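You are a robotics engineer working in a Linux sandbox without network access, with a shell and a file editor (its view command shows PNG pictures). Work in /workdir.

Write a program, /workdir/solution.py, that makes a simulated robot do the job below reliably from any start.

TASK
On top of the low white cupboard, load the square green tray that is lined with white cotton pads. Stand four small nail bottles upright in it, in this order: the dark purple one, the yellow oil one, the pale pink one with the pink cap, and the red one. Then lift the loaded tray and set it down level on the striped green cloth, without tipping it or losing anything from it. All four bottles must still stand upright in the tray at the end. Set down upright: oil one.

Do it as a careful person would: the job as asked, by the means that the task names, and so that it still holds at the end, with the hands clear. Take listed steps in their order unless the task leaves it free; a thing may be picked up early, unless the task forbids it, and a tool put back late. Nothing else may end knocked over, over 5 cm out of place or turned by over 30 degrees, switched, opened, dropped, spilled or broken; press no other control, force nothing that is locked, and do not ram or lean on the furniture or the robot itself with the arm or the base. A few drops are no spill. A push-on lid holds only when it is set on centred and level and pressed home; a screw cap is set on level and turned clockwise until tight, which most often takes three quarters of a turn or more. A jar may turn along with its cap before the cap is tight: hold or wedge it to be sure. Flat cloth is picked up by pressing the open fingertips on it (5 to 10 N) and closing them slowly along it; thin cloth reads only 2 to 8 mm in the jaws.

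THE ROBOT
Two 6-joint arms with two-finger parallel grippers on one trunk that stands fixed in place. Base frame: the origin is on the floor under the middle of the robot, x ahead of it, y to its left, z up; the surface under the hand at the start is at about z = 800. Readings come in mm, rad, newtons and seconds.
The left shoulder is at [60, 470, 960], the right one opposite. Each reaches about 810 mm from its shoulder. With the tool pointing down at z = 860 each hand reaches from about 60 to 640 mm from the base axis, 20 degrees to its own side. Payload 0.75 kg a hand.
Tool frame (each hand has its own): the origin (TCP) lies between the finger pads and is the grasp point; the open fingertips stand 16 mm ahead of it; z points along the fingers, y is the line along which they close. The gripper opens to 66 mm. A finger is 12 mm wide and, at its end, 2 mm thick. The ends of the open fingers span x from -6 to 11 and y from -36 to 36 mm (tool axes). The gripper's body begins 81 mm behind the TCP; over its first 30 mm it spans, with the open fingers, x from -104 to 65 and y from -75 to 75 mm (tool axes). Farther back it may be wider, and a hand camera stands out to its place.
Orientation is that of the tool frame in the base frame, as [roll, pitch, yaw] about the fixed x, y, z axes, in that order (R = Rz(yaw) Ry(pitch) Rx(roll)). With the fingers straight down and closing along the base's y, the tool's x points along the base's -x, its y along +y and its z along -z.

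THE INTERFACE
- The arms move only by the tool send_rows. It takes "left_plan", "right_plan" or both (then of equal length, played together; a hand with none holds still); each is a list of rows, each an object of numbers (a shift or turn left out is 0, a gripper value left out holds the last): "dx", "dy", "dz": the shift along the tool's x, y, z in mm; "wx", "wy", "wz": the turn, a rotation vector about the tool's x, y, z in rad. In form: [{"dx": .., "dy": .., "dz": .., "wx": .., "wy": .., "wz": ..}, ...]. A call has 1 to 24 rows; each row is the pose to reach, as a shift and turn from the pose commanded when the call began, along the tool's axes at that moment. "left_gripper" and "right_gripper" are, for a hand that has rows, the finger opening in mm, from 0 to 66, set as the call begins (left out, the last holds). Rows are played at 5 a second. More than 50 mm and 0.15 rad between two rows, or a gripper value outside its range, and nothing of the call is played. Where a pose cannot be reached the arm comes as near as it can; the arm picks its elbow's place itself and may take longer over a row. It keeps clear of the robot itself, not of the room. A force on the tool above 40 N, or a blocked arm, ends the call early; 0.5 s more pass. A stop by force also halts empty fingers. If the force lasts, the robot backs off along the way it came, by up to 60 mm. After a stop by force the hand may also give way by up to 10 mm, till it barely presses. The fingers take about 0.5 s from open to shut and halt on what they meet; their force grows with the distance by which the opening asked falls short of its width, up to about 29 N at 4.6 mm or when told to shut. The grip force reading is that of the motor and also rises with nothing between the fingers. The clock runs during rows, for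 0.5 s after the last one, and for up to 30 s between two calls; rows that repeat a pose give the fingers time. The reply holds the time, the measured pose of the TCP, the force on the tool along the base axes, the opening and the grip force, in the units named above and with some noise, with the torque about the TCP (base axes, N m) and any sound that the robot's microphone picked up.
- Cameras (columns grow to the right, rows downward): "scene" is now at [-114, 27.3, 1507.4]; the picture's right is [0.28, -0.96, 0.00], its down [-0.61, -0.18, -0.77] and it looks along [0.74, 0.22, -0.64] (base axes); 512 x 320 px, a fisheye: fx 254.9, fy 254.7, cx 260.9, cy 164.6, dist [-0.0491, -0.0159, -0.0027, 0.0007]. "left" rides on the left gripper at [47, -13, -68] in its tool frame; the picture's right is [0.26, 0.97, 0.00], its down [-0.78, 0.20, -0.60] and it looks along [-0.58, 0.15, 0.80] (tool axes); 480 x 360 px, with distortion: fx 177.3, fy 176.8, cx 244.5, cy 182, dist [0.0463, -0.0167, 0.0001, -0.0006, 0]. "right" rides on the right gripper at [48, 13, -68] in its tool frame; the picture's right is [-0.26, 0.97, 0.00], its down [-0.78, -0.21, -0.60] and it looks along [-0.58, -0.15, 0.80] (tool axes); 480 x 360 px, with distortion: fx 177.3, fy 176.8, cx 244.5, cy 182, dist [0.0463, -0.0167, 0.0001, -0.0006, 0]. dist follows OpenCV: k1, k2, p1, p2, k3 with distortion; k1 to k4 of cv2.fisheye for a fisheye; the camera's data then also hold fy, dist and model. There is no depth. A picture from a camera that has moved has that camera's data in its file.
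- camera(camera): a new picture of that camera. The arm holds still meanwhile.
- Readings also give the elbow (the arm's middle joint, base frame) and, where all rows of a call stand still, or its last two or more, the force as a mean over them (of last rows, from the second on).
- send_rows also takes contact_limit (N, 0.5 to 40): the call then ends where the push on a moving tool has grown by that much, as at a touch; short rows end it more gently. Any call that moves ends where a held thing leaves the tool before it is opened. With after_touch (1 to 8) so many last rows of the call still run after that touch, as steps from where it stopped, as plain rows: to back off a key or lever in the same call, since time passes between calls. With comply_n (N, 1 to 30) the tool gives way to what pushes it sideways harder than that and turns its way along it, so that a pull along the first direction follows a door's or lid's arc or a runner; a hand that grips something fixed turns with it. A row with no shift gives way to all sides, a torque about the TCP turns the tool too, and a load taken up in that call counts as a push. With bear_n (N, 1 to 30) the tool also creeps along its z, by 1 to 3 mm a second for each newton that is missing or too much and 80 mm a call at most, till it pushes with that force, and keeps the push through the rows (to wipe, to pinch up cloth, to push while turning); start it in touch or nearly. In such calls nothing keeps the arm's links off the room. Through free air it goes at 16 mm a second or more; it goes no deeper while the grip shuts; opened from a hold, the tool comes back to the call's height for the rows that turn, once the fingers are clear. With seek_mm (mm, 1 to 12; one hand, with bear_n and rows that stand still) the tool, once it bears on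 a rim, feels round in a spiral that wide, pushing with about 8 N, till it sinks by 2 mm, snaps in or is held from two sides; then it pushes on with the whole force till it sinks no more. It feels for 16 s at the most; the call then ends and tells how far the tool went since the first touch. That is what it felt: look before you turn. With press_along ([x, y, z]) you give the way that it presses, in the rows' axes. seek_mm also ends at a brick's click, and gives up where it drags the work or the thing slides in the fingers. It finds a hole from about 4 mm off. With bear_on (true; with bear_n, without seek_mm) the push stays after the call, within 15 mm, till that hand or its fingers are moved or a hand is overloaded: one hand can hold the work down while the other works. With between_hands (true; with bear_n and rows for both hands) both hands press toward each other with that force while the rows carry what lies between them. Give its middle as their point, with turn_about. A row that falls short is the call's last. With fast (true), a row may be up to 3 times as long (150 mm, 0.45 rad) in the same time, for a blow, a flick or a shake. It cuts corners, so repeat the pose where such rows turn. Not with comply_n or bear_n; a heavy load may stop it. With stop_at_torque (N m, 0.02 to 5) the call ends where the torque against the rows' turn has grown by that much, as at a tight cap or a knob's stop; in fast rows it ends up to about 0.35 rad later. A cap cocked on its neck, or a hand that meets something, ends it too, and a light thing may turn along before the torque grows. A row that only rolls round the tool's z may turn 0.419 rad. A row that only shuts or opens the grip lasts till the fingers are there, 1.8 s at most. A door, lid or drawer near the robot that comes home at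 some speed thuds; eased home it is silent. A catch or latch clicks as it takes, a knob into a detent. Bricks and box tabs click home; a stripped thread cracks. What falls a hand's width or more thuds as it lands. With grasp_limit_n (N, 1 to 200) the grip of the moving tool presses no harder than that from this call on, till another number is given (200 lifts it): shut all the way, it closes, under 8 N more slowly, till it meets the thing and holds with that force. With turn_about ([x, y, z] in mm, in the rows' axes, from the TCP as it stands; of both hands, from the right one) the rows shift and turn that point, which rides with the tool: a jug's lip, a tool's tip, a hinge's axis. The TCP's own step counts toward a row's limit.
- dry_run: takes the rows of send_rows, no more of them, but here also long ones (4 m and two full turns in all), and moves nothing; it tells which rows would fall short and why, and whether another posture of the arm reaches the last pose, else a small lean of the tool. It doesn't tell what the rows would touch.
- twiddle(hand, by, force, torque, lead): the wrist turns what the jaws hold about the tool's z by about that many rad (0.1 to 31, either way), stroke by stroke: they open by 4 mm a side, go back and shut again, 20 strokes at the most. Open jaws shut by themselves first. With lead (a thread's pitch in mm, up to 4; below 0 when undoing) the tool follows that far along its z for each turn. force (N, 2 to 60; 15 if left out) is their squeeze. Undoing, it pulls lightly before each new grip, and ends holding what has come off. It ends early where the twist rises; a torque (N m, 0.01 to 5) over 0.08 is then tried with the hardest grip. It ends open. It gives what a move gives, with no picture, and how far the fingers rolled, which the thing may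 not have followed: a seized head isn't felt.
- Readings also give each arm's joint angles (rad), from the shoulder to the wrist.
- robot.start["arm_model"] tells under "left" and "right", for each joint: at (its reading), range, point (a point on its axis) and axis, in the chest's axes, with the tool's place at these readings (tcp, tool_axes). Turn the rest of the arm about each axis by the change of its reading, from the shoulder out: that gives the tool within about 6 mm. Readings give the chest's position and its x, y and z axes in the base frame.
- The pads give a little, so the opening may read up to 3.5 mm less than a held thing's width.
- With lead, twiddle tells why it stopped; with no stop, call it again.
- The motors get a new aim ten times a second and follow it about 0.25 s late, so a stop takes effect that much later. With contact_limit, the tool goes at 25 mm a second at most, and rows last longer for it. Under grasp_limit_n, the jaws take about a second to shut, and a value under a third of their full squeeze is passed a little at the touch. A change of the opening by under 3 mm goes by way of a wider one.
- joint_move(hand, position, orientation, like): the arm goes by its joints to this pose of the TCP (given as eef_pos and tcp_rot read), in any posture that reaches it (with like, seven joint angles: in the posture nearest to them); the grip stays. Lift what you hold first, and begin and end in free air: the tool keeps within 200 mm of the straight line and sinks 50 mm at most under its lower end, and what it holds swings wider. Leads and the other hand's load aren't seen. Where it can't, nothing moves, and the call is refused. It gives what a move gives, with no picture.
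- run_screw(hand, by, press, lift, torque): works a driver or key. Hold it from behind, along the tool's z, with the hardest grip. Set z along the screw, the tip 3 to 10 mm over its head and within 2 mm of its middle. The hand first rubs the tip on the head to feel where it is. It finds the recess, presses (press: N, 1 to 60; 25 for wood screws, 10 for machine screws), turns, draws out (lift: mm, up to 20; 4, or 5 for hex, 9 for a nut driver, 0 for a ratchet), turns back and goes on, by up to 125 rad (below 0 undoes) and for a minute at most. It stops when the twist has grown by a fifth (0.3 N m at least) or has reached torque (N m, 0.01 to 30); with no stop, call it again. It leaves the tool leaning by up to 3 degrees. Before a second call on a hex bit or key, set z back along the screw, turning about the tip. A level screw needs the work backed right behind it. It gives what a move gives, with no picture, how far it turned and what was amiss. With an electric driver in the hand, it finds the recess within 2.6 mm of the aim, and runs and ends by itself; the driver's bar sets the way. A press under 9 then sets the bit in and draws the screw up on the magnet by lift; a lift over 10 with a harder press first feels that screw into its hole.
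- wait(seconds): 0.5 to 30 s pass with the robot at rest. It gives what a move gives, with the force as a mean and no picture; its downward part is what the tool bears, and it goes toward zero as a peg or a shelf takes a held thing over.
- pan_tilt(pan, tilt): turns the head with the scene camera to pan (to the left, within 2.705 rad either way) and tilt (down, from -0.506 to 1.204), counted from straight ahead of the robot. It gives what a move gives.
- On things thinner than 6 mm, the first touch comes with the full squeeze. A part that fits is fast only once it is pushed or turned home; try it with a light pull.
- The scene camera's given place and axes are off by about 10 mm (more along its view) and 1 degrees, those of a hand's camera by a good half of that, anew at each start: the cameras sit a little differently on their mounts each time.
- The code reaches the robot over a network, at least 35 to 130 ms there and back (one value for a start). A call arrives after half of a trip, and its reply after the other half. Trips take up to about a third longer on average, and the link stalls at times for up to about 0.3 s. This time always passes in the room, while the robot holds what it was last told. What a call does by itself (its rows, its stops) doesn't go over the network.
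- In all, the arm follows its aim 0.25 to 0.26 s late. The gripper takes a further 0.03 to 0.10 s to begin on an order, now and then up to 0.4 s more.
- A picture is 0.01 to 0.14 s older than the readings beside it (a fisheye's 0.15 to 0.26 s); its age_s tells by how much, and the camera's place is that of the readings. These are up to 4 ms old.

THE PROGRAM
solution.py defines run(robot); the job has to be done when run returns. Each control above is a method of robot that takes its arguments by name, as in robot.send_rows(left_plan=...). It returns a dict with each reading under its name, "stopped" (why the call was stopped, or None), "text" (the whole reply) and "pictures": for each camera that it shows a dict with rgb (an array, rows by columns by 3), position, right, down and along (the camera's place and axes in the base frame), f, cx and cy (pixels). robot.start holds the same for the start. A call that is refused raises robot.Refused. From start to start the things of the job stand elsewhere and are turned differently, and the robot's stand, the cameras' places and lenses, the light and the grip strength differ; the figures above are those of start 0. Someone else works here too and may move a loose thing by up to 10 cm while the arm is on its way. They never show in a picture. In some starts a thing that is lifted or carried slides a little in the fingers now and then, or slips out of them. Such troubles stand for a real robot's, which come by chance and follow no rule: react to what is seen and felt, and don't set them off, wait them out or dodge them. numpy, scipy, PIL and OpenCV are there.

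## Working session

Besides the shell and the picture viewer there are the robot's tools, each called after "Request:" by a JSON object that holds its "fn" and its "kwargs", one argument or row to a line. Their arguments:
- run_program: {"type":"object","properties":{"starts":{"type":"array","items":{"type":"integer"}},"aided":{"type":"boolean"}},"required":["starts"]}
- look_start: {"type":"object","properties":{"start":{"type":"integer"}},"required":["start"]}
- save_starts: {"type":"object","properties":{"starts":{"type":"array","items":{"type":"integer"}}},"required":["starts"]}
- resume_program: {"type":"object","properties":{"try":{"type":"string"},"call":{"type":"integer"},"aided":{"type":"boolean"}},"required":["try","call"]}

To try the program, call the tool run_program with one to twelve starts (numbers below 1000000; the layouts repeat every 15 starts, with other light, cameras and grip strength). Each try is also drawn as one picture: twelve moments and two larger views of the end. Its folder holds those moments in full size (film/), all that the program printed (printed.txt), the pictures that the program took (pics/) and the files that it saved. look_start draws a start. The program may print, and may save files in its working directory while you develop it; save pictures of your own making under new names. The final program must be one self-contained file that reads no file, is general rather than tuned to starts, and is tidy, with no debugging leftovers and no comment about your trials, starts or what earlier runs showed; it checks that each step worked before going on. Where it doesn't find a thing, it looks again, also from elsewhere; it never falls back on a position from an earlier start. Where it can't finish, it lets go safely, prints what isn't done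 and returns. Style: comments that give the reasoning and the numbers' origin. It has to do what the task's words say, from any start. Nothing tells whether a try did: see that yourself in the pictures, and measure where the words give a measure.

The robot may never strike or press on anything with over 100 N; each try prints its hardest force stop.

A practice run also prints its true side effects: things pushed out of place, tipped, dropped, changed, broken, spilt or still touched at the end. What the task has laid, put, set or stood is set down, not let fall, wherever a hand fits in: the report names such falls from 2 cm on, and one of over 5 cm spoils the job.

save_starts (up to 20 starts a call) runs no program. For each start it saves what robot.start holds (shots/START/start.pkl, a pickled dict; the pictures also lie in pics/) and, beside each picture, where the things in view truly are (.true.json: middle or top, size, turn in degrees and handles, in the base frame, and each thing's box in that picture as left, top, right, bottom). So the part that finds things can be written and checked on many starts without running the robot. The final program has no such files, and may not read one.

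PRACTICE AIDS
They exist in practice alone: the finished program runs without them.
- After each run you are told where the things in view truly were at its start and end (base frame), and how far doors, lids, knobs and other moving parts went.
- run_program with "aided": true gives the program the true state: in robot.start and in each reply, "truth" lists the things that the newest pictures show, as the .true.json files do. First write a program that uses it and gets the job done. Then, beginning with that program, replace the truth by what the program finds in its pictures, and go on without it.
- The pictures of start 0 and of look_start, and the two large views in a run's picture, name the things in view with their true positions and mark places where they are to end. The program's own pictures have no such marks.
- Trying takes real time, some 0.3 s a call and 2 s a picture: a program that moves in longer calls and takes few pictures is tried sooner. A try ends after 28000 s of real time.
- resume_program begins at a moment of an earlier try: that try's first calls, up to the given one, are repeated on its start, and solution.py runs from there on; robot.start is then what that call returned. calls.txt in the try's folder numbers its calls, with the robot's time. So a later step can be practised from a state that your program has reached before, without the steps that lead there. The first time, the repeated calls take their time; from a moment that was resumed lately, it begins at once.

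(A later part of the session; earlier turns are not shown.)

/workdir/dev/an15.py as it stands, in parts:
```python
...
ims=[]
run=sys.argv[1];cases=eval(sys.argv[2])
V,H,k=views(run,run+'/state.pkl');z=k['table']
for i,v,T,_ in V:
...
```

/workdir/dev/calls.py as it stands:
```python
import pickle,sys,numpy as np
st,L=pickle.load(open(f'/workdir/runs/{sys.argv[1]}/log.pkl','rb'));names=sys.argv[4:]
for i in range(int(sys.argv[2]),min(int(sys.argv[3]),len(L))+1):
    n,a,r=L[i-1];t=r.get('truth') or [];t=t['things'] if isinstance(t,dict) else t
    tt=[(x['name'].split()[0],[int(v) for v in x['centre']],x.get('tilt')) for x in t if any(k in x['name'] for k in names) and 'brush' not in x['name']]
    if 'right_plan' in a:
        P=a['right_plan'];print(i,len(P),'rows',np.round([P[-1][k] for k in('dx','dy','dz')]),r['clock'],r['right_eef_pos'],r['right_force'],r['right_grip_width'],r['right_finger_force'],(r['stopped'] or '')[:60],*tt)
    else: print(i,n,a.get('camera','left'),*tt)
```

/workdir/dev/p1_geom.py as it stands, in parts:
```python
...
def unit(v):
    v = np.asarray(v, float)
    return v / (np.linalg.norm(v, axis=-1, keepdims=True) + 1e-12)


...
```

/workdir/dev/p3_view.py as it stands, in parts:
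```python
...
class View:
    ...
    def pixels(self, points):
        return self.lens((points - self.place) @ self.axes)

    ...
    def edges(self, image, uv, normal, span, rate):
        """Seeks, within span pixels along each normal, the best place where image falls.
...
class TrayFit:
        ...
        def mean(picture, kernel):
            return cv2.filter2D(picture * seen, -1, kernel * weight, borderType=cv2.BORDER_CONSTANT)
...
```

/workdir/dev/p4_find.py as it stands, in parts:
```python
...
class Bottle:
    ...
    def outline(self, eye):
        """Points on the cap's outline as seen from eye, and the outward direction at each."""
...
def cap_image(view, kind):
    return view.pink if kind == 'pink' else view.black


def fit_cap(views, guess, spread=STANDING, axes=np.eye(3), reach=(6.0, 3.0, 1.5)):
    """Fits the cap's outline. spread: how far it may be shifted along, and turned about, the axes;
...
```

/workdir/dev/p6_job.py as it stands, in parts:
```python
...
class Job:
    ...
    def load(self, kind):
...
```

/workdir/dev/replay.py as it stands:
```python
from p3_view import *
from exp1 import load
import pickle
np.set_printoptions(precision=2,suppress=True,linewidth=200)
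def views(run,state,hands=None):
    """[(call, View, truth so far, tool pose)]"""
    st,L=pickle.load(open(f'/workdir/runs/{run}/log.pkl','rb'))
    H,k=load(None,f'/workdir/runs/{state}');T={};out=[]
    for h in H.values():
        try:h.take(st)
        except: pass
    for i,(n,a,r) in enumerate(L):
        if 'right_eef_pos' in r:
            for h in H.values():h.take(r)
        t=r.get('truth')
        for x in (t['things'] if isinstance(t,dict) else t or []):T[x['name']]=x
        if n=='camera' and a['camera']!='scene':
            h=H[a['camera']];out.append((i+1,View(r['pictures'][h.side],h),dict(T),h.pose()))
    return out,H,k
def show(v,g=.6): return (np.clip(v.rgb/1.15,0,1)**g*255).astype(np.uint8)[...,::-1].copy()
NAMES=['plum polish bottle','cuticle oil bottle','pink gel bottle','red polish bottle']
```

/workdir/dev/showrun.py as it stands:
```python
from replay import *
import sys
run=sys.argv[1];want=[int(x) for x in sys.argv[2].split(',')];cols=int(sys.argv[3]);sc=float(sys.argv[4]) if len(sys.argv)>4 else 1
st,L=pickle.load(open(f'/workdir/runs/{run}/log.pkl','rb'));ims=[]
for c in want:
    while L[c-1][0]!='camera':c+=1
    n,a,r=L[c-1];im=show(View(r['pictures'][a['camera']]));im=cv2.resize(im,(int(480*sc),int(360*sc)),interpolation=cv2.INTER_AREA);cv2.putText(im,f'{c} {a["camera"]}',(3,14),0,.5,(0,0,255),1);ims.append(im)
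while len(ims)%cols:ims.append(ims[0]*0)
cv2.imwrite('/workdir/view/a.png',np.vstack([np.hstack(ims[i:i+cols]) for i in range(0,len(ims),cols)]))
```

```bash
cd /workdir/dev; grep -n "pinch\|tray_in_hand\|survey\| load " ../runs/017_start17/trace.txt | cut -c1-260 | head -20; python calls.py 017_start17 112 150 pink "cotton pad tray" terry
```

```text
5:60 118s load purple in tray (-31.1,35.8,1.5) err (4.6,-0.9,-0.5) true (381.0,28.0,802.0) tilt 0 yaw -71.0 tray (5.8,-0.5,0.0) true (411.0,-8.0,800.0) tilt 0 yaw -90.0
9:78 146s load oil in tray (-36.7,-15.3,1.3) err (4.9,-0.7,-0.7) true (375.0,-23.0,802.0) tilt 0 yaw -80.0 tray (5.6,-0.2,0.0) true (411.0,-8.0,800.0) tilt 0 yaw -90.0
13:94 171s load pink in tray (38.4,-15.3,1.8) err (5.3,-0.7,-0.2) true (450.0,-23.0,802.0) tilt 0 yaw -78.0 tray (5.9,-0.6,0.0) true (411.0,-8.0,800.0) tilt 0 yaw -90.0
17:111 198s load red in tray (31.7,36.8,1.4) err (5.3,-1.3,-0.6) true (443.0,30.0,802.0) tilt 0 yaw -82.0 tray (6.0,-0.4,0.0) true (411.0,-8.0,800.0) tilt 0 yaw -90.0
18:118 211s survey tray (4.9,0.1,0.0) cloth (5.0,3.0,0.0) (4.8,0.2,-1.8) (5.0,-0.1,-1.3) (7.5,0.4,-1.3) (6.1,0.4,-1.0) 4 False true (411.0,-8.0,800.0) tilt 0 yaw -90.0
19:131 236s pinch tip (414.3,-70.2,2.5) 0.4 (6.9,7.3,0.3) true (411.0,-6.0,800.0) tilt 0 yaw -90.0
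20:133 239s tray_in_hand tip (413.3,-71.3,32.1) 0.4 true (410.0,-7.0,829.0) tilt 0 yaw -90.0 [1, 1, 1, 0] True (6.1,0.1,-1.0) (-0.4,-1.1,0.0)
21:136 244s tray_in_hand tip (416.9,-150.8,33.7) 0.4 true (414.0,-87.0,832.0) tilt 2 yaw -90.0 [2, 1, 2, 2] True (6.5,-0.7,-0.6) (-0.7,0.7,0.0)
22:139 250s tray_in_hand tip (421.0,-229.8,30.1) 0.4 true (419.0,-166.0,829.0) tilt 2 yaw -90.0 [2, 1, 2, 2] True (6.6,-0.5,1.1) (0.6,-0.5,0.0)
23:142 256s tray_in_hand tip (425.0,-311.0,30.4) 0.4 true (424.0,-247.0,829.0) tilt 2 yaw -90.0 [2, 2, 3, 2] True (7.5,-0.6,1.3) (-0.3,-1.4,0.0)
24:155 288s survey tray (4.4,-0.3,0.0) cloth (4.0,4.0,-1.0) (4.2,-0.5,-1.0) (3.7,-1.3,-1.9) (43.1,64.6,14.3) (4.1,1.2,-0.7) 2 True true (425.0,-241.0,805.0) tilt 0 yaw -91.0
27:162 303s survey tray (4.4,-0.2,0.0) cloth (4.0,4.0,-1.0) (4.4,-0.2,-1.1) (3.7,-1.3,-2.1) (43.0,65.5,14.8) (4.4,1.2,-1.0) 2 True true (425.0,-241.0,805.0) tilt 0 yaw -91.0
30:171 327s survey tray (4.3,-0.3,0.0) cloth (4.0,4.0,-1.0) (4.0,-0.1,-0.9) (3.3,-1.5,-1.8) (40.6,66.4,17.1) (4.1,0.9,-0.7) 2 True true (425.0,-241.0,805.0) tilt 0 yaw -91.0
33:178 338s survey tray (4.5,-0.2,0.0) cloth (4.0,4.0,-1.0) (4.4,-0.2,-0.9) (3.3,-1.7,-1.7) (42.2,65.7,15.7) (4.0,0.9,-0.9) 2 True true (425.0,-241.0,805.0) tilt 0 yaw -91.0
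112 camera left ('pink', [450, -23, 825], 0) ('cotton', [411, -8, 806], 0) ('small', [427, -252, 803], None)
113 16 rows [ 37.  64. -95.] 202.3 [338.2, -47.1, 982.7] [-0.4, -4.3, -3.5] 65.7 0.0  ('pink', [450, -23, 825], 0) ('cotton', [411, -8, 806], 0) ('small', [427, -252, 803], None)
114 camera right ('pink', [450, -23, 825], 0) ('cotton', [411, -8, 806], 0) ('small', [427, -252, 803], None)
115 18 rows [-21. -65.  18.] 206.6 [392.1, -90.3, 976.8] [-0.6, 0.5, -2.9] 65.7 0.2  ('pink', [450, -23, 825], 0) ('cotton', [411, -8, 806], 0) ('small', [427, -252, 803], None)
116 camera right ('pink', [450, -23, 825], 0) ('cotton', [411, -8, 806], 0) ('small', [427, -252, 803], None)
117 18 rows [ 164.    1. -178.] 210.8 [342.8, -306.5, 1081.0] [0.1, 1.0, -0.7] 65.7 0.2  ('pink', [450, -23, 825], 0) ('cotton', [411, -8, 806], 0) ('small', [427, -252, 803], None)
118 camera right ('pink', [450, -23, 825], 0) ('cotton', [411, -8, 806], 0) ('small', [427, -252, 803], None)
119 23 rows [-124.  172.  195.] 216.7 [416.0, -71.6, 922.6] [12.5, 14.0, 3.3] 13.1 0.1  ('pink', [450, -23, 825], 0) ('cotton', [411, -8, 806], 0) ('small', [427, -252, 803], None)
120 camera left ('pink', [450, -23, 825], 0) ('cotton', [411, -8, 806], 0) ('small', [427, -252, 803], None)
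121 5 rows [ 0. -0.  0.] 218.3 [414.7, -72.2, 922.1] [4.1, 5.1, -0.1] 13.1 0.0  ('pink', [450, -23, 825], 0) ('cotton', [411, -8, 806], 0) ('small', [427, -252, 803], None)
122 12 rows [ 2.  1. 45.] 221.3 [416.6, -70.4, 878.6] [12.2, 12.6, 2.3] 13.1 0.0  ('pink', [450, -23, 825], 0) ('cotton', [411, -8, 806], 0) ('small', [427, -252, 803], None)
123 5 rows [ 0. -0.  0.] 222.9 [415.1, -72.1, 878.5] [-10.5, -11.2, -4.7] 13.1 0.0  ('pink', [450, -23, 825], 0) ('cotton', [411, -8, 806], 0) ('small', [427, -252, 803], None)
124 camera right ('pink', [450, -23, 825], 0) ('cotton', [411, -8, 806], 0) ('small', [427, -252, 803], None)
125 camera left ('pink', [450, -23, 825], 0) ('cotton', [411, -8, 806], 0) ('small', [427, -252, 803], None)
126 11 rows [ 2.  1. 42.] 225.9 [414.9, -71.9, 837.2] [1.0, 0.3, -1.8] 13.1 0.0  ('pink', [450, -23, 825], 0) ('cotton', [411, -8, 806], 0) ('small', [427, -252, 803], None)
127 5 rows [ 0. -0.  0.] 227.4 [413.7, -72.5, 834.4] [-9.8, -9.3, -3.3] 13.1 0.1  ('pink', [450, -23, 825], 0) ('cotton', [411, -8, 806], 0) ('small', [427, -252, 803], None)
128 9 rows [ 0.  0. 14.] 229.9 [414.4, -72.0, 822.7] [-3.2, -3.6, -1.7] 13.1 0.0  ('pink', [450, -23, 825], 0) ('cotton', [411, -8, 806], 0) ('small', [427, -252, 803], None)
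129 3 rows [0. 0. 0.] 231.4 [414.2, -71.3, 822.8] [2.4, 2.6, -1.0] 6.3 0.0  ('pink', [450, -23, 825], 0) ('cotton', [411, -8, 806], 0) ('small', [427, -252, 803], None)
130 9 rows [0. 0. 7.] 233.8 [415.0, -71.2, 816.7] [8.4, 8.9, 1.6] 6.3 0.4  ('pink', [450, -23, 825], 0) ('cotton', [411, -8, 806], 0) ('small', [427, -252, 803], None)
131 5 rows [0. 0. 0.] 235.5 [415.0, -71.3, 817.1] [6.9, 7.3, 0.3] 0.4 32.7  ('pink', [451, -22, 825], 0) ('cotton', [411, -6, 806], 0) ('small', [427, -252, 803], None)
132 15 rows [ -2.   0. -35.] 239.1 [414.4, -72.3, 846.7] [7.5, 7.7, -2.5] 0.4 33.1  ('pink', [451, -23, 855], 1) ('cotton', [410, -7, 835], 0) ('small', [427, -252, 803], None)
133 camera left ('pink', [451, -23, 855], 1) ('cotton', [410, -7, 835], 0) ('small', [427, -252, 803], None)
134 17 rows [ -3. -83.   2.] 243.5 [418.5, -152.2, 848.3] [2.5, 2.5, -3.3] 0.4 32.7  ('pink', [455, -103, 856], 2) ('cotton', [414, -87, 837], 2) ('small', [427, -252, 803], None)
135 send_rows left ('pink', [455, -103, 856], 2) ('cotton', [414, -87, 838], 2) ('small', [427, -252, 803], None)
136 camera left ('pink', [455, -103, 856], 2) ('cotton', [414, -87, 838], 2) ('small', [427, -252, 803], None)
137 17 rows [ -2. -80.   4.] 249.9 [422.5, -231.3, 844.9] [8.1, 6.5, -3.3] 0.4 32.8  ('pink', [460, -182, 853], 2) ('cotton', [419, -166, 835], 2) ('small', [427, -252, 803], None)
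138 send_rows left ('pink', [460, -183, 853], 2) ('cotton', [419, -166, 835], 2) ('small', [427, -252, 803], None)
139 camera left ('pink', [460, -183, 853], 2) ('cotton', [419, -166, 835], 2) ('small', [427, -252, 803], None)
140 17 rows [ -2. -81.   1.] 256.3 [426.8, -312.4, 845.4] [3.5, 1.4, -2.4] 0.4 33.0  ('pink', [465, -264, 852], 3) ('cotton', [424, -247, 835], 2) ('small', [427, -252, 803], None)
141 send_rows left ('pink', [465, -264, 853], 3) ('cotton', [424, -247, 835], 2) ('small', [427, -252, 803], None)
142 camera left ('pink', [465, -264, 853], 3) ('cotton', [424, -247, 835], 2) ('small', [427, -252, 803], None)
143 15 rows [ 1.  1. 30.] 262.4 [426.0, -309.7, 821.4] [-8.7, -3.8, 1.0] 0.4 32.9  ('pink', [464, -262, 831], 3) ('cotton', [423, -244, 813], 3) ('small', [428, -252, 803], None)
144 8 rows [-0.  0.  3.] 264.6 [427.7, -309.0, 820.7] [1.6, 2.2, 7.5] 0.4 32.6  ('pink', [466, -261, 831], 3) ('cotton', [425, -243, 812], 3) ('small', [428, -252, 803], None)
145 4 rows [0. 0. 0.] 266.8 [427.7, -309.4, 820.6] [1.0, 1.1, 3.6] 10.1 0.0  ('pink', [471, -233, 823], 83) ('cotton', [425, -241, 811], 4) ('small', [428, -250, 803], None)
146 11 rows [  0.   3. -31.] 269.6 [426.7, -308.6, 843.8] [6.3, 3.3, -2.9] 10.1 0.0  ('pink', [470, -232, 822], 86) ('cotton', [425, -241, 811], 0) ('small', [428, -250, 804], None)
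147 18 rows [  1.   1. -86.] 273.8 [428.5, -310.3, 930.5] [0.4, -0.6, -2.3] 10.1 0.1  ('pink', [470, -232, 822], 86) ('cotton', [425, -241, 811], 0) ('small', [428, -250, 804], None)
148 send_rows left ('pink', [470, -232, 822], 86) ('cotton', [425, -241, 811], 0) ('small', [428, -250, 804], None)
149 camera left ('pink', [470, -232, 822], 86) ('cotton', [425, -241, 811], 0) ('small', [428, -250, 804], None)
150 12 rows [ 80.  56. -54.] 280.5 [349.8, -253.2, 983.2] [2.0, 1.1, -2.3] 65.9 0.2  ('pink', [470, -232, 822], 86) ('cotton', [425, -241, 811], 0) ('small', [428, -250, 804], None)
```

```bash
cd /workdir/dev; cat > an19.py <<'E'
import pickle,sys,numpy as np
st,L=pickle.load(open(f'/workdir/runs/{sys.argv[1]}/log.pkl','rb'))
for i in map(int,sys.argv[2].split(',')):
    n,a,r=L[i-1];t=r.get('truth') or [];t=t['things'] if isinstance(t,dict) else t
    tr=[x for x in t if x['name']=='cotton pad tray']
    if not tr: continue
    c=np.array(tr[0]['centre'])
    print(i,'tray',c,tr[0].get('tilt'),tr[0].get('yaw'),r.get('right_tcp_rot'),r.get('right_moment'))
    for x in t:
        if ('pad' in x['name'] and 'tray' not in x['name']) or any(k in x['name'] for k in('plum','oil','pink gel','red pol')): print('    ',x['name'],np.array(x['centre'])-c,x.get('size'),x.get('tilt'))
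E
python an19.py 017_start17 118,131,142,144,145,147; python showrun.py 017_start17 124,133,142,149,151,153 3 1
```

```text
118 tray [411.  -8. 806.] 0 -90.0 None None
     plum polish bottle [-30.  36.  19.] [30.0, 30.0, 46.0] 0
     cuticle oil bottle [-36. -15.  19.] [30.0, 30.0, 46.0] 0
     pink gel bottle [ 39. -15.  19.] [30.0, 30.0, 46.0] 0
     red polish bottle [32. 38. 19.] [30.0, 30.0, 46.0] 0
     plum polish brush [-30.  36.  37.] [19.0, 19.0, 70.0] 0
     red polish brush [32. 38. 37.] [19.0, 19.0, 70.0] 0
     cuticle oil brush [-36. -15.  37.] [19.0, 19.0, 70.0] 0
     pink gel brush [ 39. -15.  37.] [19.0, 19.0, 70.0] 0
     cotton pad [-26.  26.  -4.] None None
131 tray [411.  -6. 806.] 0 -90.0 [-3.123, 0.03, -3.117] [-0.19, -0.02, 0.0]
     plum polish bottle [-30.  35.  19.] [30.0, 30.0, 46.0] 0
     cuticle oil bottle [-36. -16.  19.] [30.0, 30.0, 46.0] 0
     pink gel bottle [ 40. -16.  19.] [30.0, 30.0, 46.0] 0
     red polish bottle [32. 36. 19.] [30.0, 30.0, 46.0] 0
     cotton pad [-25. -36.  -4.] None None
     cotton pad [ 35. -34.  -4.] None None
     pink gel brush [ 40. -16.  37.] [19.0, 19.0, 70.0] 0
     cuticle oil brush [-36. -16.  37.] [19.0, 19.0, 70.0] 0
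     cotton pad [-26.  25.  -4.] None None
     cotton pad [34. 26. -4.] None None
     plum polish brush [-30.  35.  37.] [19.0, 19.0, 70.0] 0
     red polish brush [32. 36. 37.] [19.0, 19.0, 70.0] 0
142 tray [ 424. -247.  835.] 2 -90.0 None None
     plum polish bottle [-28.  35.  20.] [30.0, 30.0, 46.0] 2
     cuticle oil bottle [-34. -17.  20.] [30.0, 30.0, 46.0] 2
     pink gel bottle [ 41. -17.  18.] [30.0, 30.0, 46.0] 3
     red polish bottle [34. 35. 19.] [30.0, 30.0, 46.0] 2
     cotton pad [-25. -36.  -4.] None None
     cotton pad [ 35. -34.  -6.] None None
     cuticle oil brush [-33. -17.  37.] [19.0, 19.0, 70.0] 2
     pink gel brush [ 42. -17.  35.] [19.0, 19.0, 70.0] 3
     cotton pad [-25.  25.  -3.] None None
     cotton pad [36. 25. -5.] None None
     plum polish brush [-27.  34.  38.] [19.0, 19.0, 70.0] 2
     red polish brush [35. 35. 36.] [19.0, 19.0, 70.0] 2
144 tray [ 425. -243.  812.] 3 -90.0 [3.119, -0.04, -3.113] [-0.22, 0.12, 0.03]
     plum polish bottle [-29.  33.  21.] [30.0, 30.0, 46.0] 3
     cuticle oil bottle [-35. -18.  19.] [30.0, 30.0, 46.0] 3
     pink gel bottle [ 41. -18.  19.] [30.0, 30.0, 46.0] 3
     red polish bottle [34. 34. 21.] [30.0, 30.0, 46.0] 3
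     cotton pad [-25. -36.  -5.] None None
     cotton pad [ 35. -34.  -5.] None None
     cuticle oil brush [-35. -19.  37.] [19.0, 19.0, 70.0] 3
     pink gel brush [ 41. -19.  36.] [19.0, 19.0, 70.0] 3
     cotton pad [-25.  25.  -2.] None None
     cotton pad [36. 25. -3.] None None
     plum polish brush [-29.  33.  39.] [19.0, 19.0, 70.0] 3
     red polish brush [34. 33. 39.] [19.0, 19.0, 70.0] 3
145 tray [ 425. -241.  811.] 4 -90.0 [3.119, -0.042, -3.115] [-0.02, 0.14, -0.08]
     plum polish bottle [-29.  31.  22.] [30.0, 30.0, 46.0] 4
     cuticle oil bottle [-37. -15.  19.] [30.0, 30.0, 46.0] 4
     pink gel bottle [46.  8. 12.] [30.0, 30.0, 46.0] 83
     red polish bottle [31. 34. 21.] [30.0, 30.0, 46.0] 4
     cotton pad [-25. -36.  -3.] None None
     cotton pad [ 35. -34.  -2.] None None
     cuticle oil brush [-38. -14.  37.] [19.0, 19.0, 70.0] 4
     cotton pad [-25.  24.  -2.] None None
     cotton pad [36. 24. -3.] None None
     plum polish brush [-29.  30.  39.] [19.0, 19.0, 70.0] 4
     red polish brush [31. 33. 39.] [19.0, 19.0, 70.0] 4
     pink gel brush [52. 24. 14.] [19.0, 19.0, 70.0] 83
147 tray [ 425. -241.  811.] 0 -91.0 [-3.098, 0.0, -3.129] [0.05, 0.13, 0.01]
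     plum polish bottle [-29.  33.  19.] [30.0, 30.0, 46.0] 0
     cuticle oil bottle [-38. -13.  20.] [30.0, 30.0, 46.0] 7
     pink gel bottle [45.  9. 11.] [30.0, 30.0, 46.0] 86
     red polish bottle [31. 36. 19.] [30.0, 30.0, 46.0] 0
     cuticle oil brush [-38. -11.  37.] [19.0, 19.0, 70.0] 7
     plum polish brush [-29.  33.  37.] [19.0, 19.0, 70.0] 0
     red polish brush [31. 36. 37.] [19.0, 19.0, 70.0] 0
     cotton pad [-26. -35.   0.] None None
     cotton pad [ 35. -33.   0.] None None
     cotton pad [-25.  24.  -4.] None None
     cotton pad [36. 25. -4.] None None
     pink gel brush [52. 25. 12.] [19.0, 19.0, 70.0] 86
```

View /workdir/view/a.png

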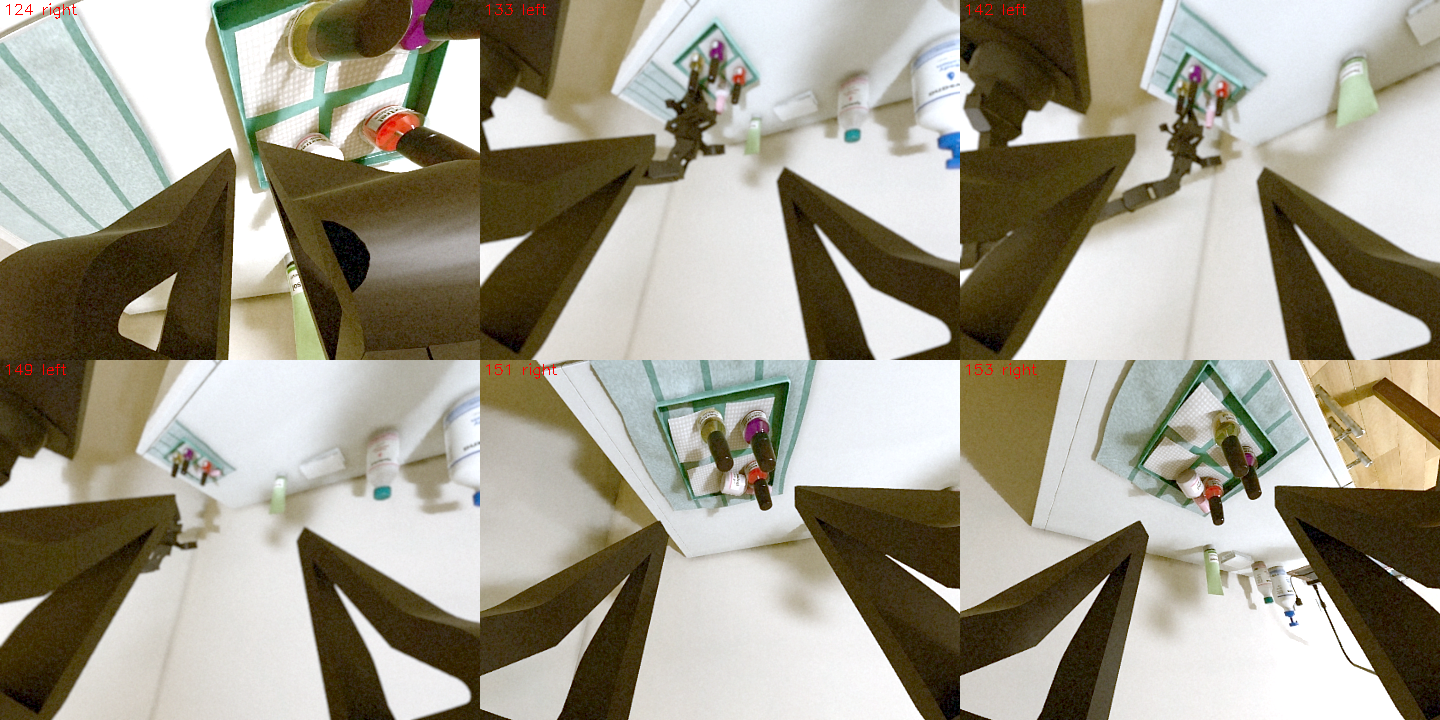

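```bash
cd /workdir/dev; grep "pinch\|tray_in_hand\|survey" ../runs/017_start16/trace.txt | cut -c1-230; grep "MISHAP\|survey\|pick pink" ../runs/017_start12/trace.txt | cut -c1-230;  python calls.py 017_start12 78 86 pink;  python showrun.py 017_start12 80,82,84,99,101,103 3 1
```

```text
124 209s survey tray (-1.8,1.0,0.0) cloth (2.0,0.0,0.0) (-1.6,1.3,-1.3) (0.8,0.6,-0.9) (0.0,2.0,0.1) (-0.8,2.3,-1.0) 4 False true (439.0,-11.0,800.0) tilt 0 yaw -11.0
138 234s pinch tip (423.3,-70.2,1.6) 0.3 (11.6,12.0,1.0) true (440.0,-9.0,800.0) tilt 0 yaw -11.0
141 240s tray_in_hand tip (423.2,-69.5,34.6) 0.3 true (440.0,-8.0,832.0) tilt 1 yaw -11.0 [1, 1, 1, 1] True (-0.9,0.2,-2.2) (-1.0,0.5,0.0)
144 244s tray_in_hand tip (414.9,-159.6,33.6) 0.3 true (427.0,-97.0,833.0) tilt 0 yaw -7.0 [0, 1, 1, 1] True (-0.4,-1.6,-1.2) (0.0,-0.5,0.0)
147 251s tray_in_hand tip (407.8,-248.9,31.3) 0.3 true (416.0,-186.0,831.0) tilt 1 yaw -3.0 [1, 1, 1, 2] True (0.8,-3.8,-0.5) (-1.2,1.7,0.0)
150 258s tray_in_hand tip (401.0,-336.7,28.5) 0.3 true (405.0,-273.0,832.0) tilt 2 yaw 0.0 [2, 2, 2, 2] True (-0.2,-4.1,-0.2) (0.7,0.4,-0.0)
164 289s survey tray (-1.4,0.3,0.0) cloth (1.0,3.0,0.0) (-1.5,0.7,-5.0) (0.5,0.8,-3.2) (0.4,1.9,-2.9) (-0.9,0.7,-4.3) 4 True true (404.0,-267.0,805.0) tilt 0 yaw 1.0
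84 pick MISHAP the pink bottle is not between the fingers
92 171s survey tray (4.4,3.0,0.0) cloth (7.0,6.0,0.0) (5.5,3.0,-2.0) (4.6,2.8,-1.9) (5.7,4.3,0.4) (6.2,5.3,-2.7) 2 False true (377.0,-17.0,800.0) tilt 0 yaw 97.0
103 pick MISHAP the pink bottle is not between the fingers
111 203s survey tray (4.5,2.9,0.0) cloth (7.0,3.0,0.0) (5.5,3.1,-2.2) (4.6,2.6,-2.1) (5.6,5.5,-0.6) (7.2,5.8,-2.9) 2 False true (377.0,-17.0,800.0) tilt 0 yaw 97.0
124 222s pick pink tool (39.5,-0.0,59.0) err (5.5,5.0,-2.2) tilt 1.4 true (450.0,100.0,800.0) tilt 1 yaw -89.0 w 17.5
164 284s survey tray (4.5,3.4,0.0) cloth (7.0,3.0,0.0) (5.3,3.1,-2.3) (4.5,3.5,-2.3) (7.2,4.2,-1.5) (6.4,4.1,-1.8) 4 False true (377.0,-17.0,800.0) tilt 0 yaw 97.0
203 363s survey tray (5.8,2.6,0.0) cloth (6.0,6.0,0.0) (4.9,3.1,-3.8) (5.6,3.5,-3.5) (6.2,4.1,-2.3) (6.7,3.9,-3.4) 4 True true (374.0,-247.0,805.0) tilt 0 yaw 90.0
78 4 rows [0. 0. 0.] 146.2 [341.2, 13.2, 871.7] [0.4, 1.6, -0.4] 31.5 0.0  ('pink', [450, 100, 823], 0)
79 10 rows [  8.  -2. -53.] 148.8 [327.6, -12.3, 917.5] [-0.8, -3.1, -3.2] 31.5 0.2  ('pink', [450, 100, 823], 0)
80 camera right ('pink', [450, 100, 823], 0)
81 13 rows [-113.  -54.   54.] 152.0 [430.1, 74.8, 912.2] [-3.4, -5.7, -2.7] 45.5 0.0  ('pink', [450, 100, 823], 0)
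82 camera right ('pink', [450, 100, 823], 0)
83 11 rows [ 5.  2. 54.] 154.9 [446.0, 98.7, 868.6] [-8.9, -15.7, -2.2] 45.5 0.1  ('pink', [450, 100, 823], 0)
84 camera right ('pink', [450, 100, 823], 0)
85 12 rows [-29.  -3. -38.] 158.0 [446.4, 98.1, 909.2] [15.7, 21.9, 1.8] 45.5 0.0  ('pink', [450, 100, 823], 0)
86 camera left ('pink', [450, 100, 823], 0)
```

View /workdir/view/a.png

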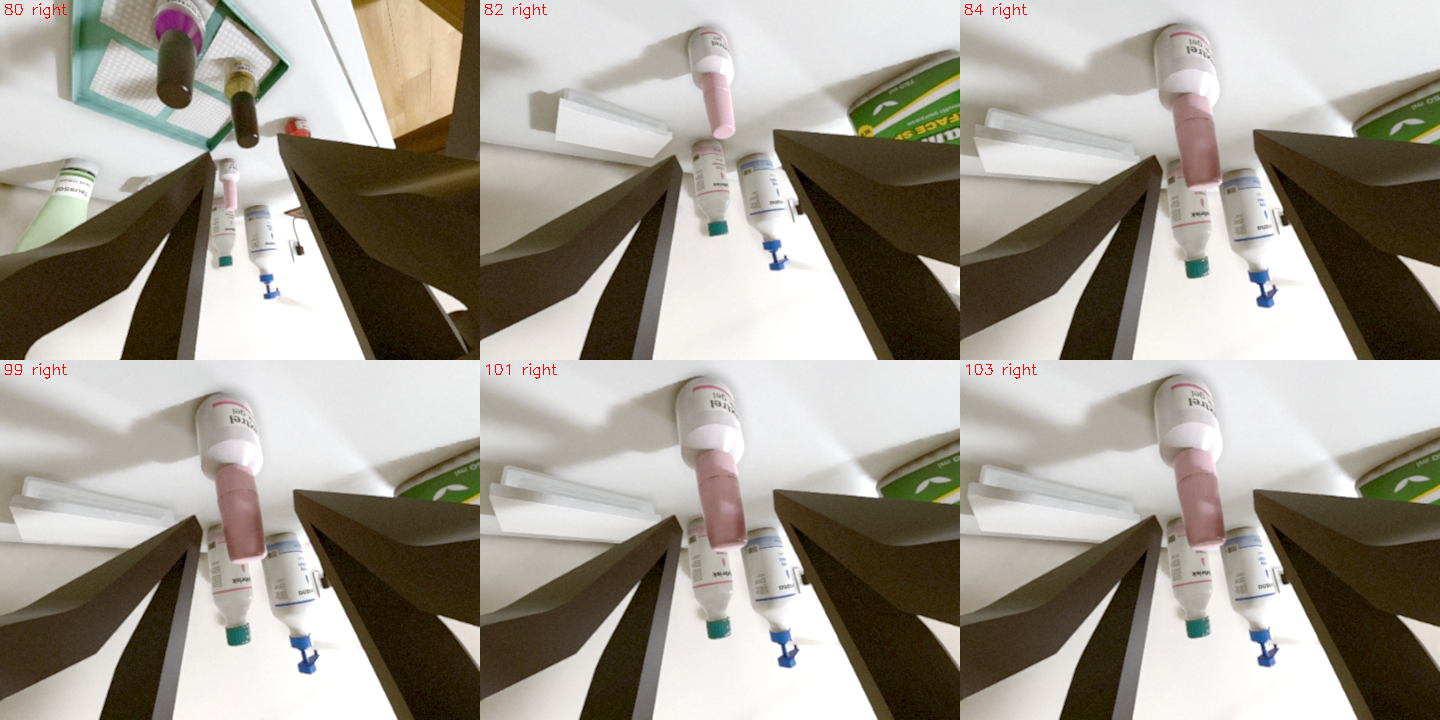

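```bash
cd /workdir/dev; cat an15.py; cat > an20.py <<'E'
from replay import *
from p4_find import *
import sys
run=sys.argv[1];V,H,k=views(run,run+'/state.pkl');V={c:(v,T,p) for c,v,T,p in V};ims=[]
K=['purple','oil','pink','red']
for c,ki in eval(sys.argv[2]):
    v,T,pose=V[c];t=T[NAMES[ki]];g=Bottle(K[ki],np.array(t['centre'])-[0,0,23]+eval(sys.argv[3]))
    b,ag=fit_cap([v],g,(6,6,1.5,.01,.01,.01))
    pts,out=b.outline(v.place);uv=v.pixels(pts);step=v.pixels(pts+out)-uv;sc=np.median(np.linalg.norm(step,axis=1))
    e,s=v.edges(cap_image(v,K[ki]),uv,unit(step),1.5*sc,lambda a,f,b:f*(a>.4)*(a-b>.15))
    print(c,len(ag),b.foot-g.foot,sc,'\n',np.round(((e-uv)*unit(step)).sum(1),1),'\n',np.round(s,2))
    m=uv.mean(0).astype(int);Z=4
    for im in(show(v),np.repeat((np.clip(cap_image(v,K[ki]),0,1.25)*200).astype(np.uint8)[...,None],3,2)):
        im=cv2.resize(im,None,fx=Z,fy=Z,interpolation=cv2.INTER_CUBIC)
        for u,w,q in zip(uv,e,s):
            cv2.circle(im,tuple(((u+.5)*Z).astype(int).tolist()),2,(255,0,0),-1)
            if q>.04:cv2.circle(im,tuple(((w+.5)*Z).astype(int).tolist()),2,(0,255,0),-1)
        ims.append(im[max(0,m[1]-70)*Z:,max(0,m[0]-35)*Z:][:140*Z,:70*Z])
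cv2.imwrite('/workdir/view/a.png',np.hstack(ims))
E
python an20.py 017_start12 "[(84,2),(103,2)]" "np.array([5.5,5,2])"
```

```text
from replay import *
from p6_job import *
import sys
ims=[]
run=sys.argv[1];cases=eval(sys.argv[2])
V,H,k=views(run,run+'/state.pkl');z=k['table']
for i,v,T,_ in V:
    for c,n in cases:
        if c!=i:continue
        kind=ORDER[n];t=T[NAMES[n]];f=np.array(t['centre'])+[0,0,z-823];b=Bottle(kind,f)
        xs=np.arange(-40,41,3.);feet=f*[1,1,0]+np.stack(np.meshgrid(xs,xs,[z],indexing='ij'),-1)[:,:,0];sc=cap_scores([v],kind,feet,UP);r=Bottle(kind,feet.reshape(-1,3)[sc.argmax()])
        r2,ag=fit_cap([v],r)
        u=v.pixels(f+45*UP);s=150/np.linalg.norm(v.pixels(f)-v.pixels(f+90*UP)).clip(45,200)*1.5
        M=np.array([[s,0,130-s*u[0]],[0,s,150-s*u[1]]]);col_=[]
        for src in(show(v),cv2.cvtColor((np.clip(cap_image(v,kind),0,1.25)*200).astype(np.uint8),8)):
            im=cv2.warpAffine(src,M,(260,300),flags=cv2.INTER_CUBIC)
            for bb,col in((r,(0,0,255)),(r2,(0,255,0))):
                for q in v.pixels(bb.outline(v.place)[0]):cv2.circle(im,tuple(np.round(M@np.r_[q,1]).astype(int).tolist()),1,col,-1)
            cv2.putText(im,f'{i} {kind} {len(ag)} {np.round(r2.foot-f)} {sc.max():.2f}',(2,12),0,.42,(255,100,0));col_.append(im)
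        ims.append(np.vstack(col_))
cv2.imwrite('../view/a.png',np.hstack(ims))
84 1 [ 0.65 -0.92  1.49] 2.0964465169854742 
 [ 0.3  0.   0.   0.5  0.7  0.4  0.2  0.7  1.5  0.6  0.2  0.   0.3  0.2  0.4  0.7  0.7  0.7 -1.4 -1.7 -0.3  1.5 -0.3  0.4 -0.6 -1.  -0.6  0.6] 
 [0.23 0.25 0.29 0.26 0.26 0.28 0.23 0.15 0.21 0.13 0.14 0.23 0.23 0.23 0.27 0.33 0.38 0.35 0.21 0.19 0.25 0.19 0.14 0.2  0.22 0.21 0.23 0.24]
103 1 [-0.17 -1.66  1.44] 2.2035499730832138 
 [-0.  -0.  -0.1  0.4  0.6  0.3  0.2  0.3  1.5  0.4  0.6 -0.1  0.2  0.   0.1  0.6  0.5  0.5 -2.8 -6.3 -1.8  0.2 -0.4  1.4 -0.6 -1.1 -0.4  1.1] 
 [ 0.21  0.24  0.29  0.26  0.26  0.26  0.23  0.18  0.24  0.14  0.12  0.19  0.19  0.19  0.27  0.3   0.38  0.39  0.22 -1.    0.27  0.15  0.12  0.14  0.18  0.2   0.2   0.17]
```

View /workdir/view/a.png

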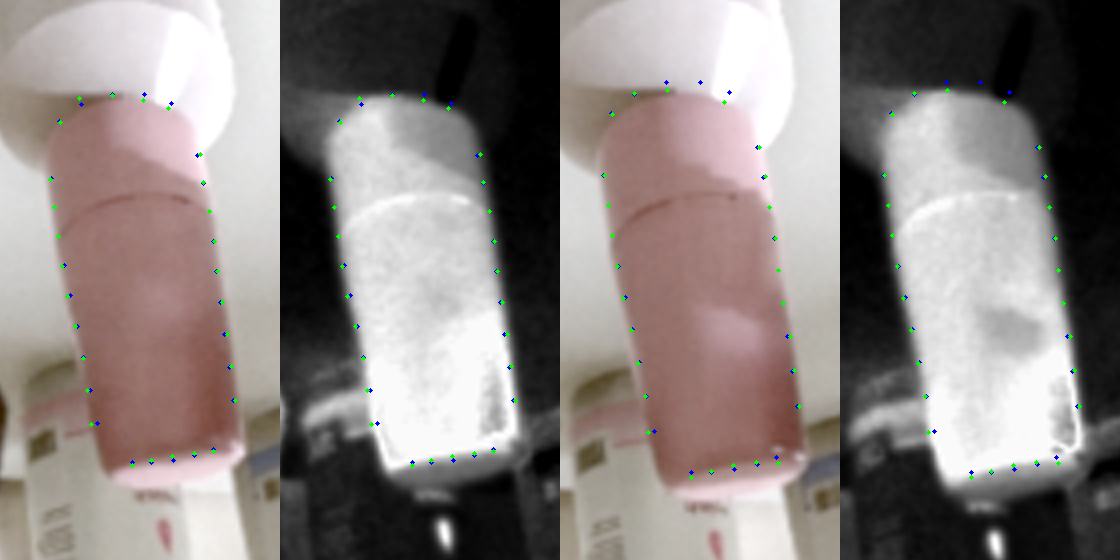

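```bash
cd /workdir/dev; cat > reg_cap.py <<'E'
"""regression of fit_cap on logged near views"""
from replay import *
from p4_find import *
import sys,glob,collections
K=['purple','oil','pink','red'];rng=np.random.default_rng(0);R=collections.defaultdict(list);bad=[]
for d in sorted(sum([glob.glob(f'/workdir/runs/{a}*') for a in sys.argv[1:]],[])):
    run=d.split('/')[-1]
    try:V,H,k=views(run,run+'/state.pkl')
    except Exception as e: continue
    if not k.get('ready'):continue
    rows=[]
    for c,v,T,(p,Rr) in V:
        if v.hand.side!='right':continue
        for ki,kind in enumerate(K):
            t=T.get(NAMES[ki])
            if not t or t['tilt']>2:continue
            f=np.array(t['centre'])+[0,0,k['table']-823];loc=(f+60*UP-p)@Rr
            if abs(loc[1])<8 and abs(loc[0])<35 and loc[2]<80: rows.append((c,v,kind,f,'hover' if loc[2]>25 else 'held' if v.width<20 else 'grasp'))
    off=np.median([fit_cap([v],Bottle(kind,f))[0].foot-f for c,v,kind,f,s in rows],0)
    for c,v,kind,f,s in rows:
        for _ in range(2):
            b,ag=fit_cap([v],Bottle(kind,f+off+rng.normal(0,[2,2,1])),(6,6,1.5,.01,.01,.01));e=b.foot-f-off
            R[s,kind=='pink'].append([len(ag),*e])
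            if not ag or np.linalg.norm(e)>4.5:bad.append((run,c,kind,s,len(ag),e.round(1).tolist()))
for key,r in sorted(R.items()):
    r=np.array(r);print(key,len(r),'agree %.3f'%r[:,0].mean(),'mean',r[:,1:].mean(0),'sd',r[:,1:].std(0))
print(len(bad));print(*bad[:14],sep='\n')
E
time python reg_cap.py 013 014 017
```

```text
('grasp', False) 130 agree 1.000 mean [-0.07 -0.3   0.8 ] sd [0.57 0.5  0.77]
('grasp', True) 80 agree 0.925 mean [ 0.99  0.54 -0.56] sd [0.75 0.62 1.46]
('held', False) 166 agree 1.000 mean [-0.3  -0.3   0.28] sd [0.57 0.58 0.78]
('held', True) 52 agree 0.750 mean [ 0.12  0.01 -0.91] sd [1.08 0.98 1.2 ]
('hover', False) 168 agree 1.000 mean [ 0.55  0.57 -0.52] sd [0.61 0.72 0.55]
('hover', True) 60 agree 1.000 mean [-0.25 -0.22  0.68] sd [1.18 1.13 0.91]
21
('014_start10', 90, 'pink', 'held', 0, [2.3, -2.0, 0.1])
('014_start10', 90, 'pink', 'held', 0, [1.9, -2.4, 0.4])
('014_start11', 99, 'pink', 'hover', 1, [2.9, -4.6, 1.0])
('014_start11', 99, 'pink', 'hover', 1, [3.1, -4.6, 0.8])
('014_start7', 84, 'pink', 'held', 0, [0.8, 0.8, 0.8])
('014_start7', 84, 'pink', 'held', 0, [0.8, 0.8, 0.8])
('014_start8', 93, 'pink', 'held', 0, [0.1, 0.1, -1.6])
('014_start8', 93, 'pink', 'held', 0, [0.1, 0.1, -1.6])
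('017_start12', 84, 'pink', 'grasp', 0, [1.0, 0.9, -1.3])
('017_start12', 103, 'pink', 'grasp', 0, [0.4, 0.3, -1.3])
('017_start12', 103, 'pink', 'grasp', 0, [0.3, 0.2, -1.2])
('017_start12', 116, 'pink', 'grasp', 0, [1.0, 0.8, -1.1])
('017_start13', 83, 'pink', 'grasp', 0, [2.6, -0.3, -2.4])
('017_start13', 83, 'pink', 'grasp', 0, [2.9, -0.0, -2.9])
numpy/_core/fromnumeric.py:3860: RuntimeWarning: Mean of empty slice.
  return _methods._mean(a, axis=axis, dtype=dtype,
numpy/_core/_methods.py:144: RuntimeWarning: invalid value encountered in scalar divide
  ret = ret.dtype.type(ret / rcount)

real	0m36.999s
user	0m35.130s
sys	0m0.822s
```

```bash
cd /workdir/dev; cat > an21.py <<'E'
from replay import *
from p4_find import *
import sys
K=['purple','oil','pink','red'];ims=[];rng=np.random.default_rng(0)
for run,c,ki in eval(sys.argv[1]):
    V,H,k=views(run,run+'/state.pkl');V={c:(v,T,p) for c,v,T,p in V}
    v,T,pose=V[c];t=T[NAMES[ki]];off=k['tray'][0]-T['cotton pad tray']['centre'];off[2]=k['table']-823;g=Bottle(K[ki],np.array(t['centre'])+off)
    b,ag=fit_cap([v],g,(6,6,1.5,.01,.01,.01))
    pts,out=b.outline(v.place);uv=v.pixels(pts);m=uv.mean(0).astype(int);Z=3;col=[]
    for im in(show(v),np.repeat((np.clip(cap_image(v,K[ki]),0,1.25)*200).astype(np.uint8)[...,None],3,2)):
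        im=cv2.resize(im,None,fx=Z,fy=Z,interpolation=cv2.INTER_CUBIC)
        for u in uv: cv2.circle(im,tuple(((u+.5)*Z).astype(int).tolist()),2,(0,255,0) if ag else (255,0,0),-1)
        col.append(im[max(0,m[1]-65)*Z:,max(0,m[0]-32)*Z:][:130*Z,:64*Z])
    ims.append(np.vstack(col))
cv2.imwrite('/workdir/view/a.png',np.hstack(ims))
E
python an21.py "[('014_start10',90,2),('014_start7',84,2),('014_start8',93,2),('017_start13',83,2),('014_start11',99,2),('017_start12',116,2),('017_start17',84,2)]" 2>&1 | tail -3
```

```text
    v,T,pose=V[c];t=T[NAMES[ki]];off=k['tray'][0]-T['cotton pad tray']['centre'];off[2]=k['table']-823;g=Bottle(K[ki],np.array(t['centre'])+off)
             ~^^^
KeyError: 84
```

View /workdir/view/a.png

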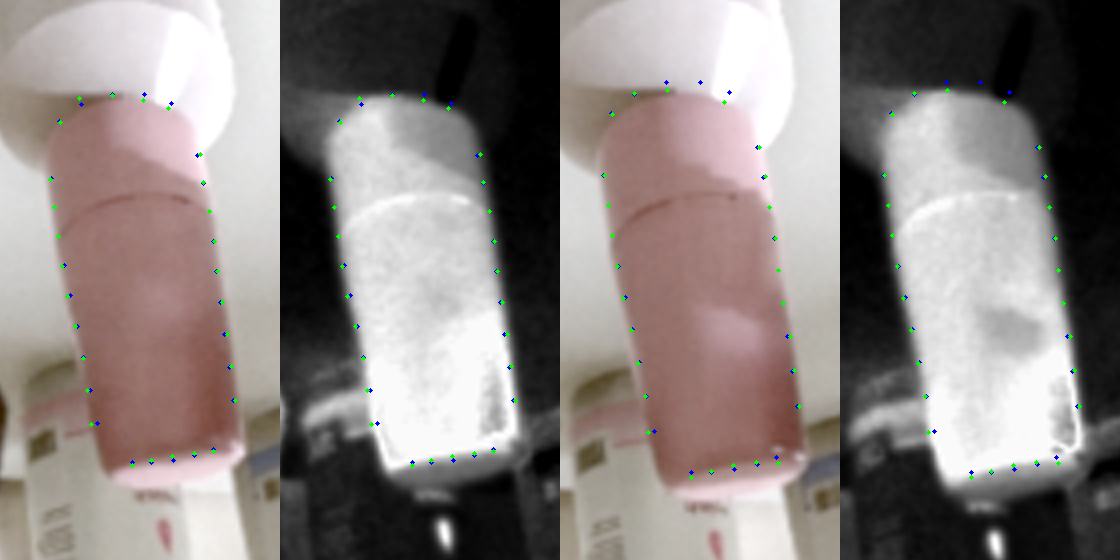

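```bash
cd /workdir/dev; python an21.py "[('014_start10',90,2),('014_start7',84,2),('014_start8',93,2),('017_start13',83,2),('014_start11',99,2),('017_start12',116,2)]" 2>&1 | tail -3
```

```text
(no output)
```

View /workdir/view/a.png

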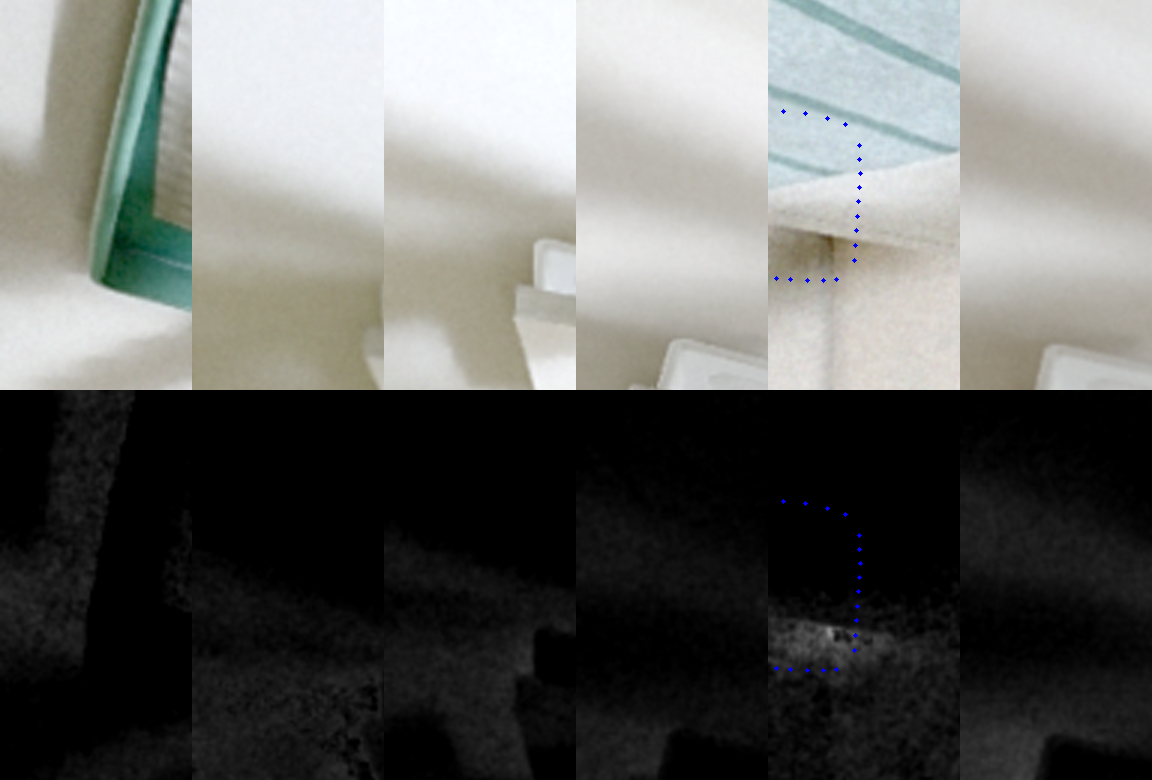

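```bash
cd /workdir/dev; sed -i "s/V,H,k=views(run,run+'\/state.pkl');V=/V,H,k=views(run,run+'\/state.pkl');TT=V[-1][2];V=/; s/-T\['cotton pad tray'\]/-TT['cotton pad tray']/" an21.py; python an21.py "[('014_start10',90,2),('014_start7',84,2),('014_start8',93,2),('017_start13',83,2),('014_start11',99,2),('017_start12',116,2)]" 2>&1 | tail -3
```

```text
(no output)
```

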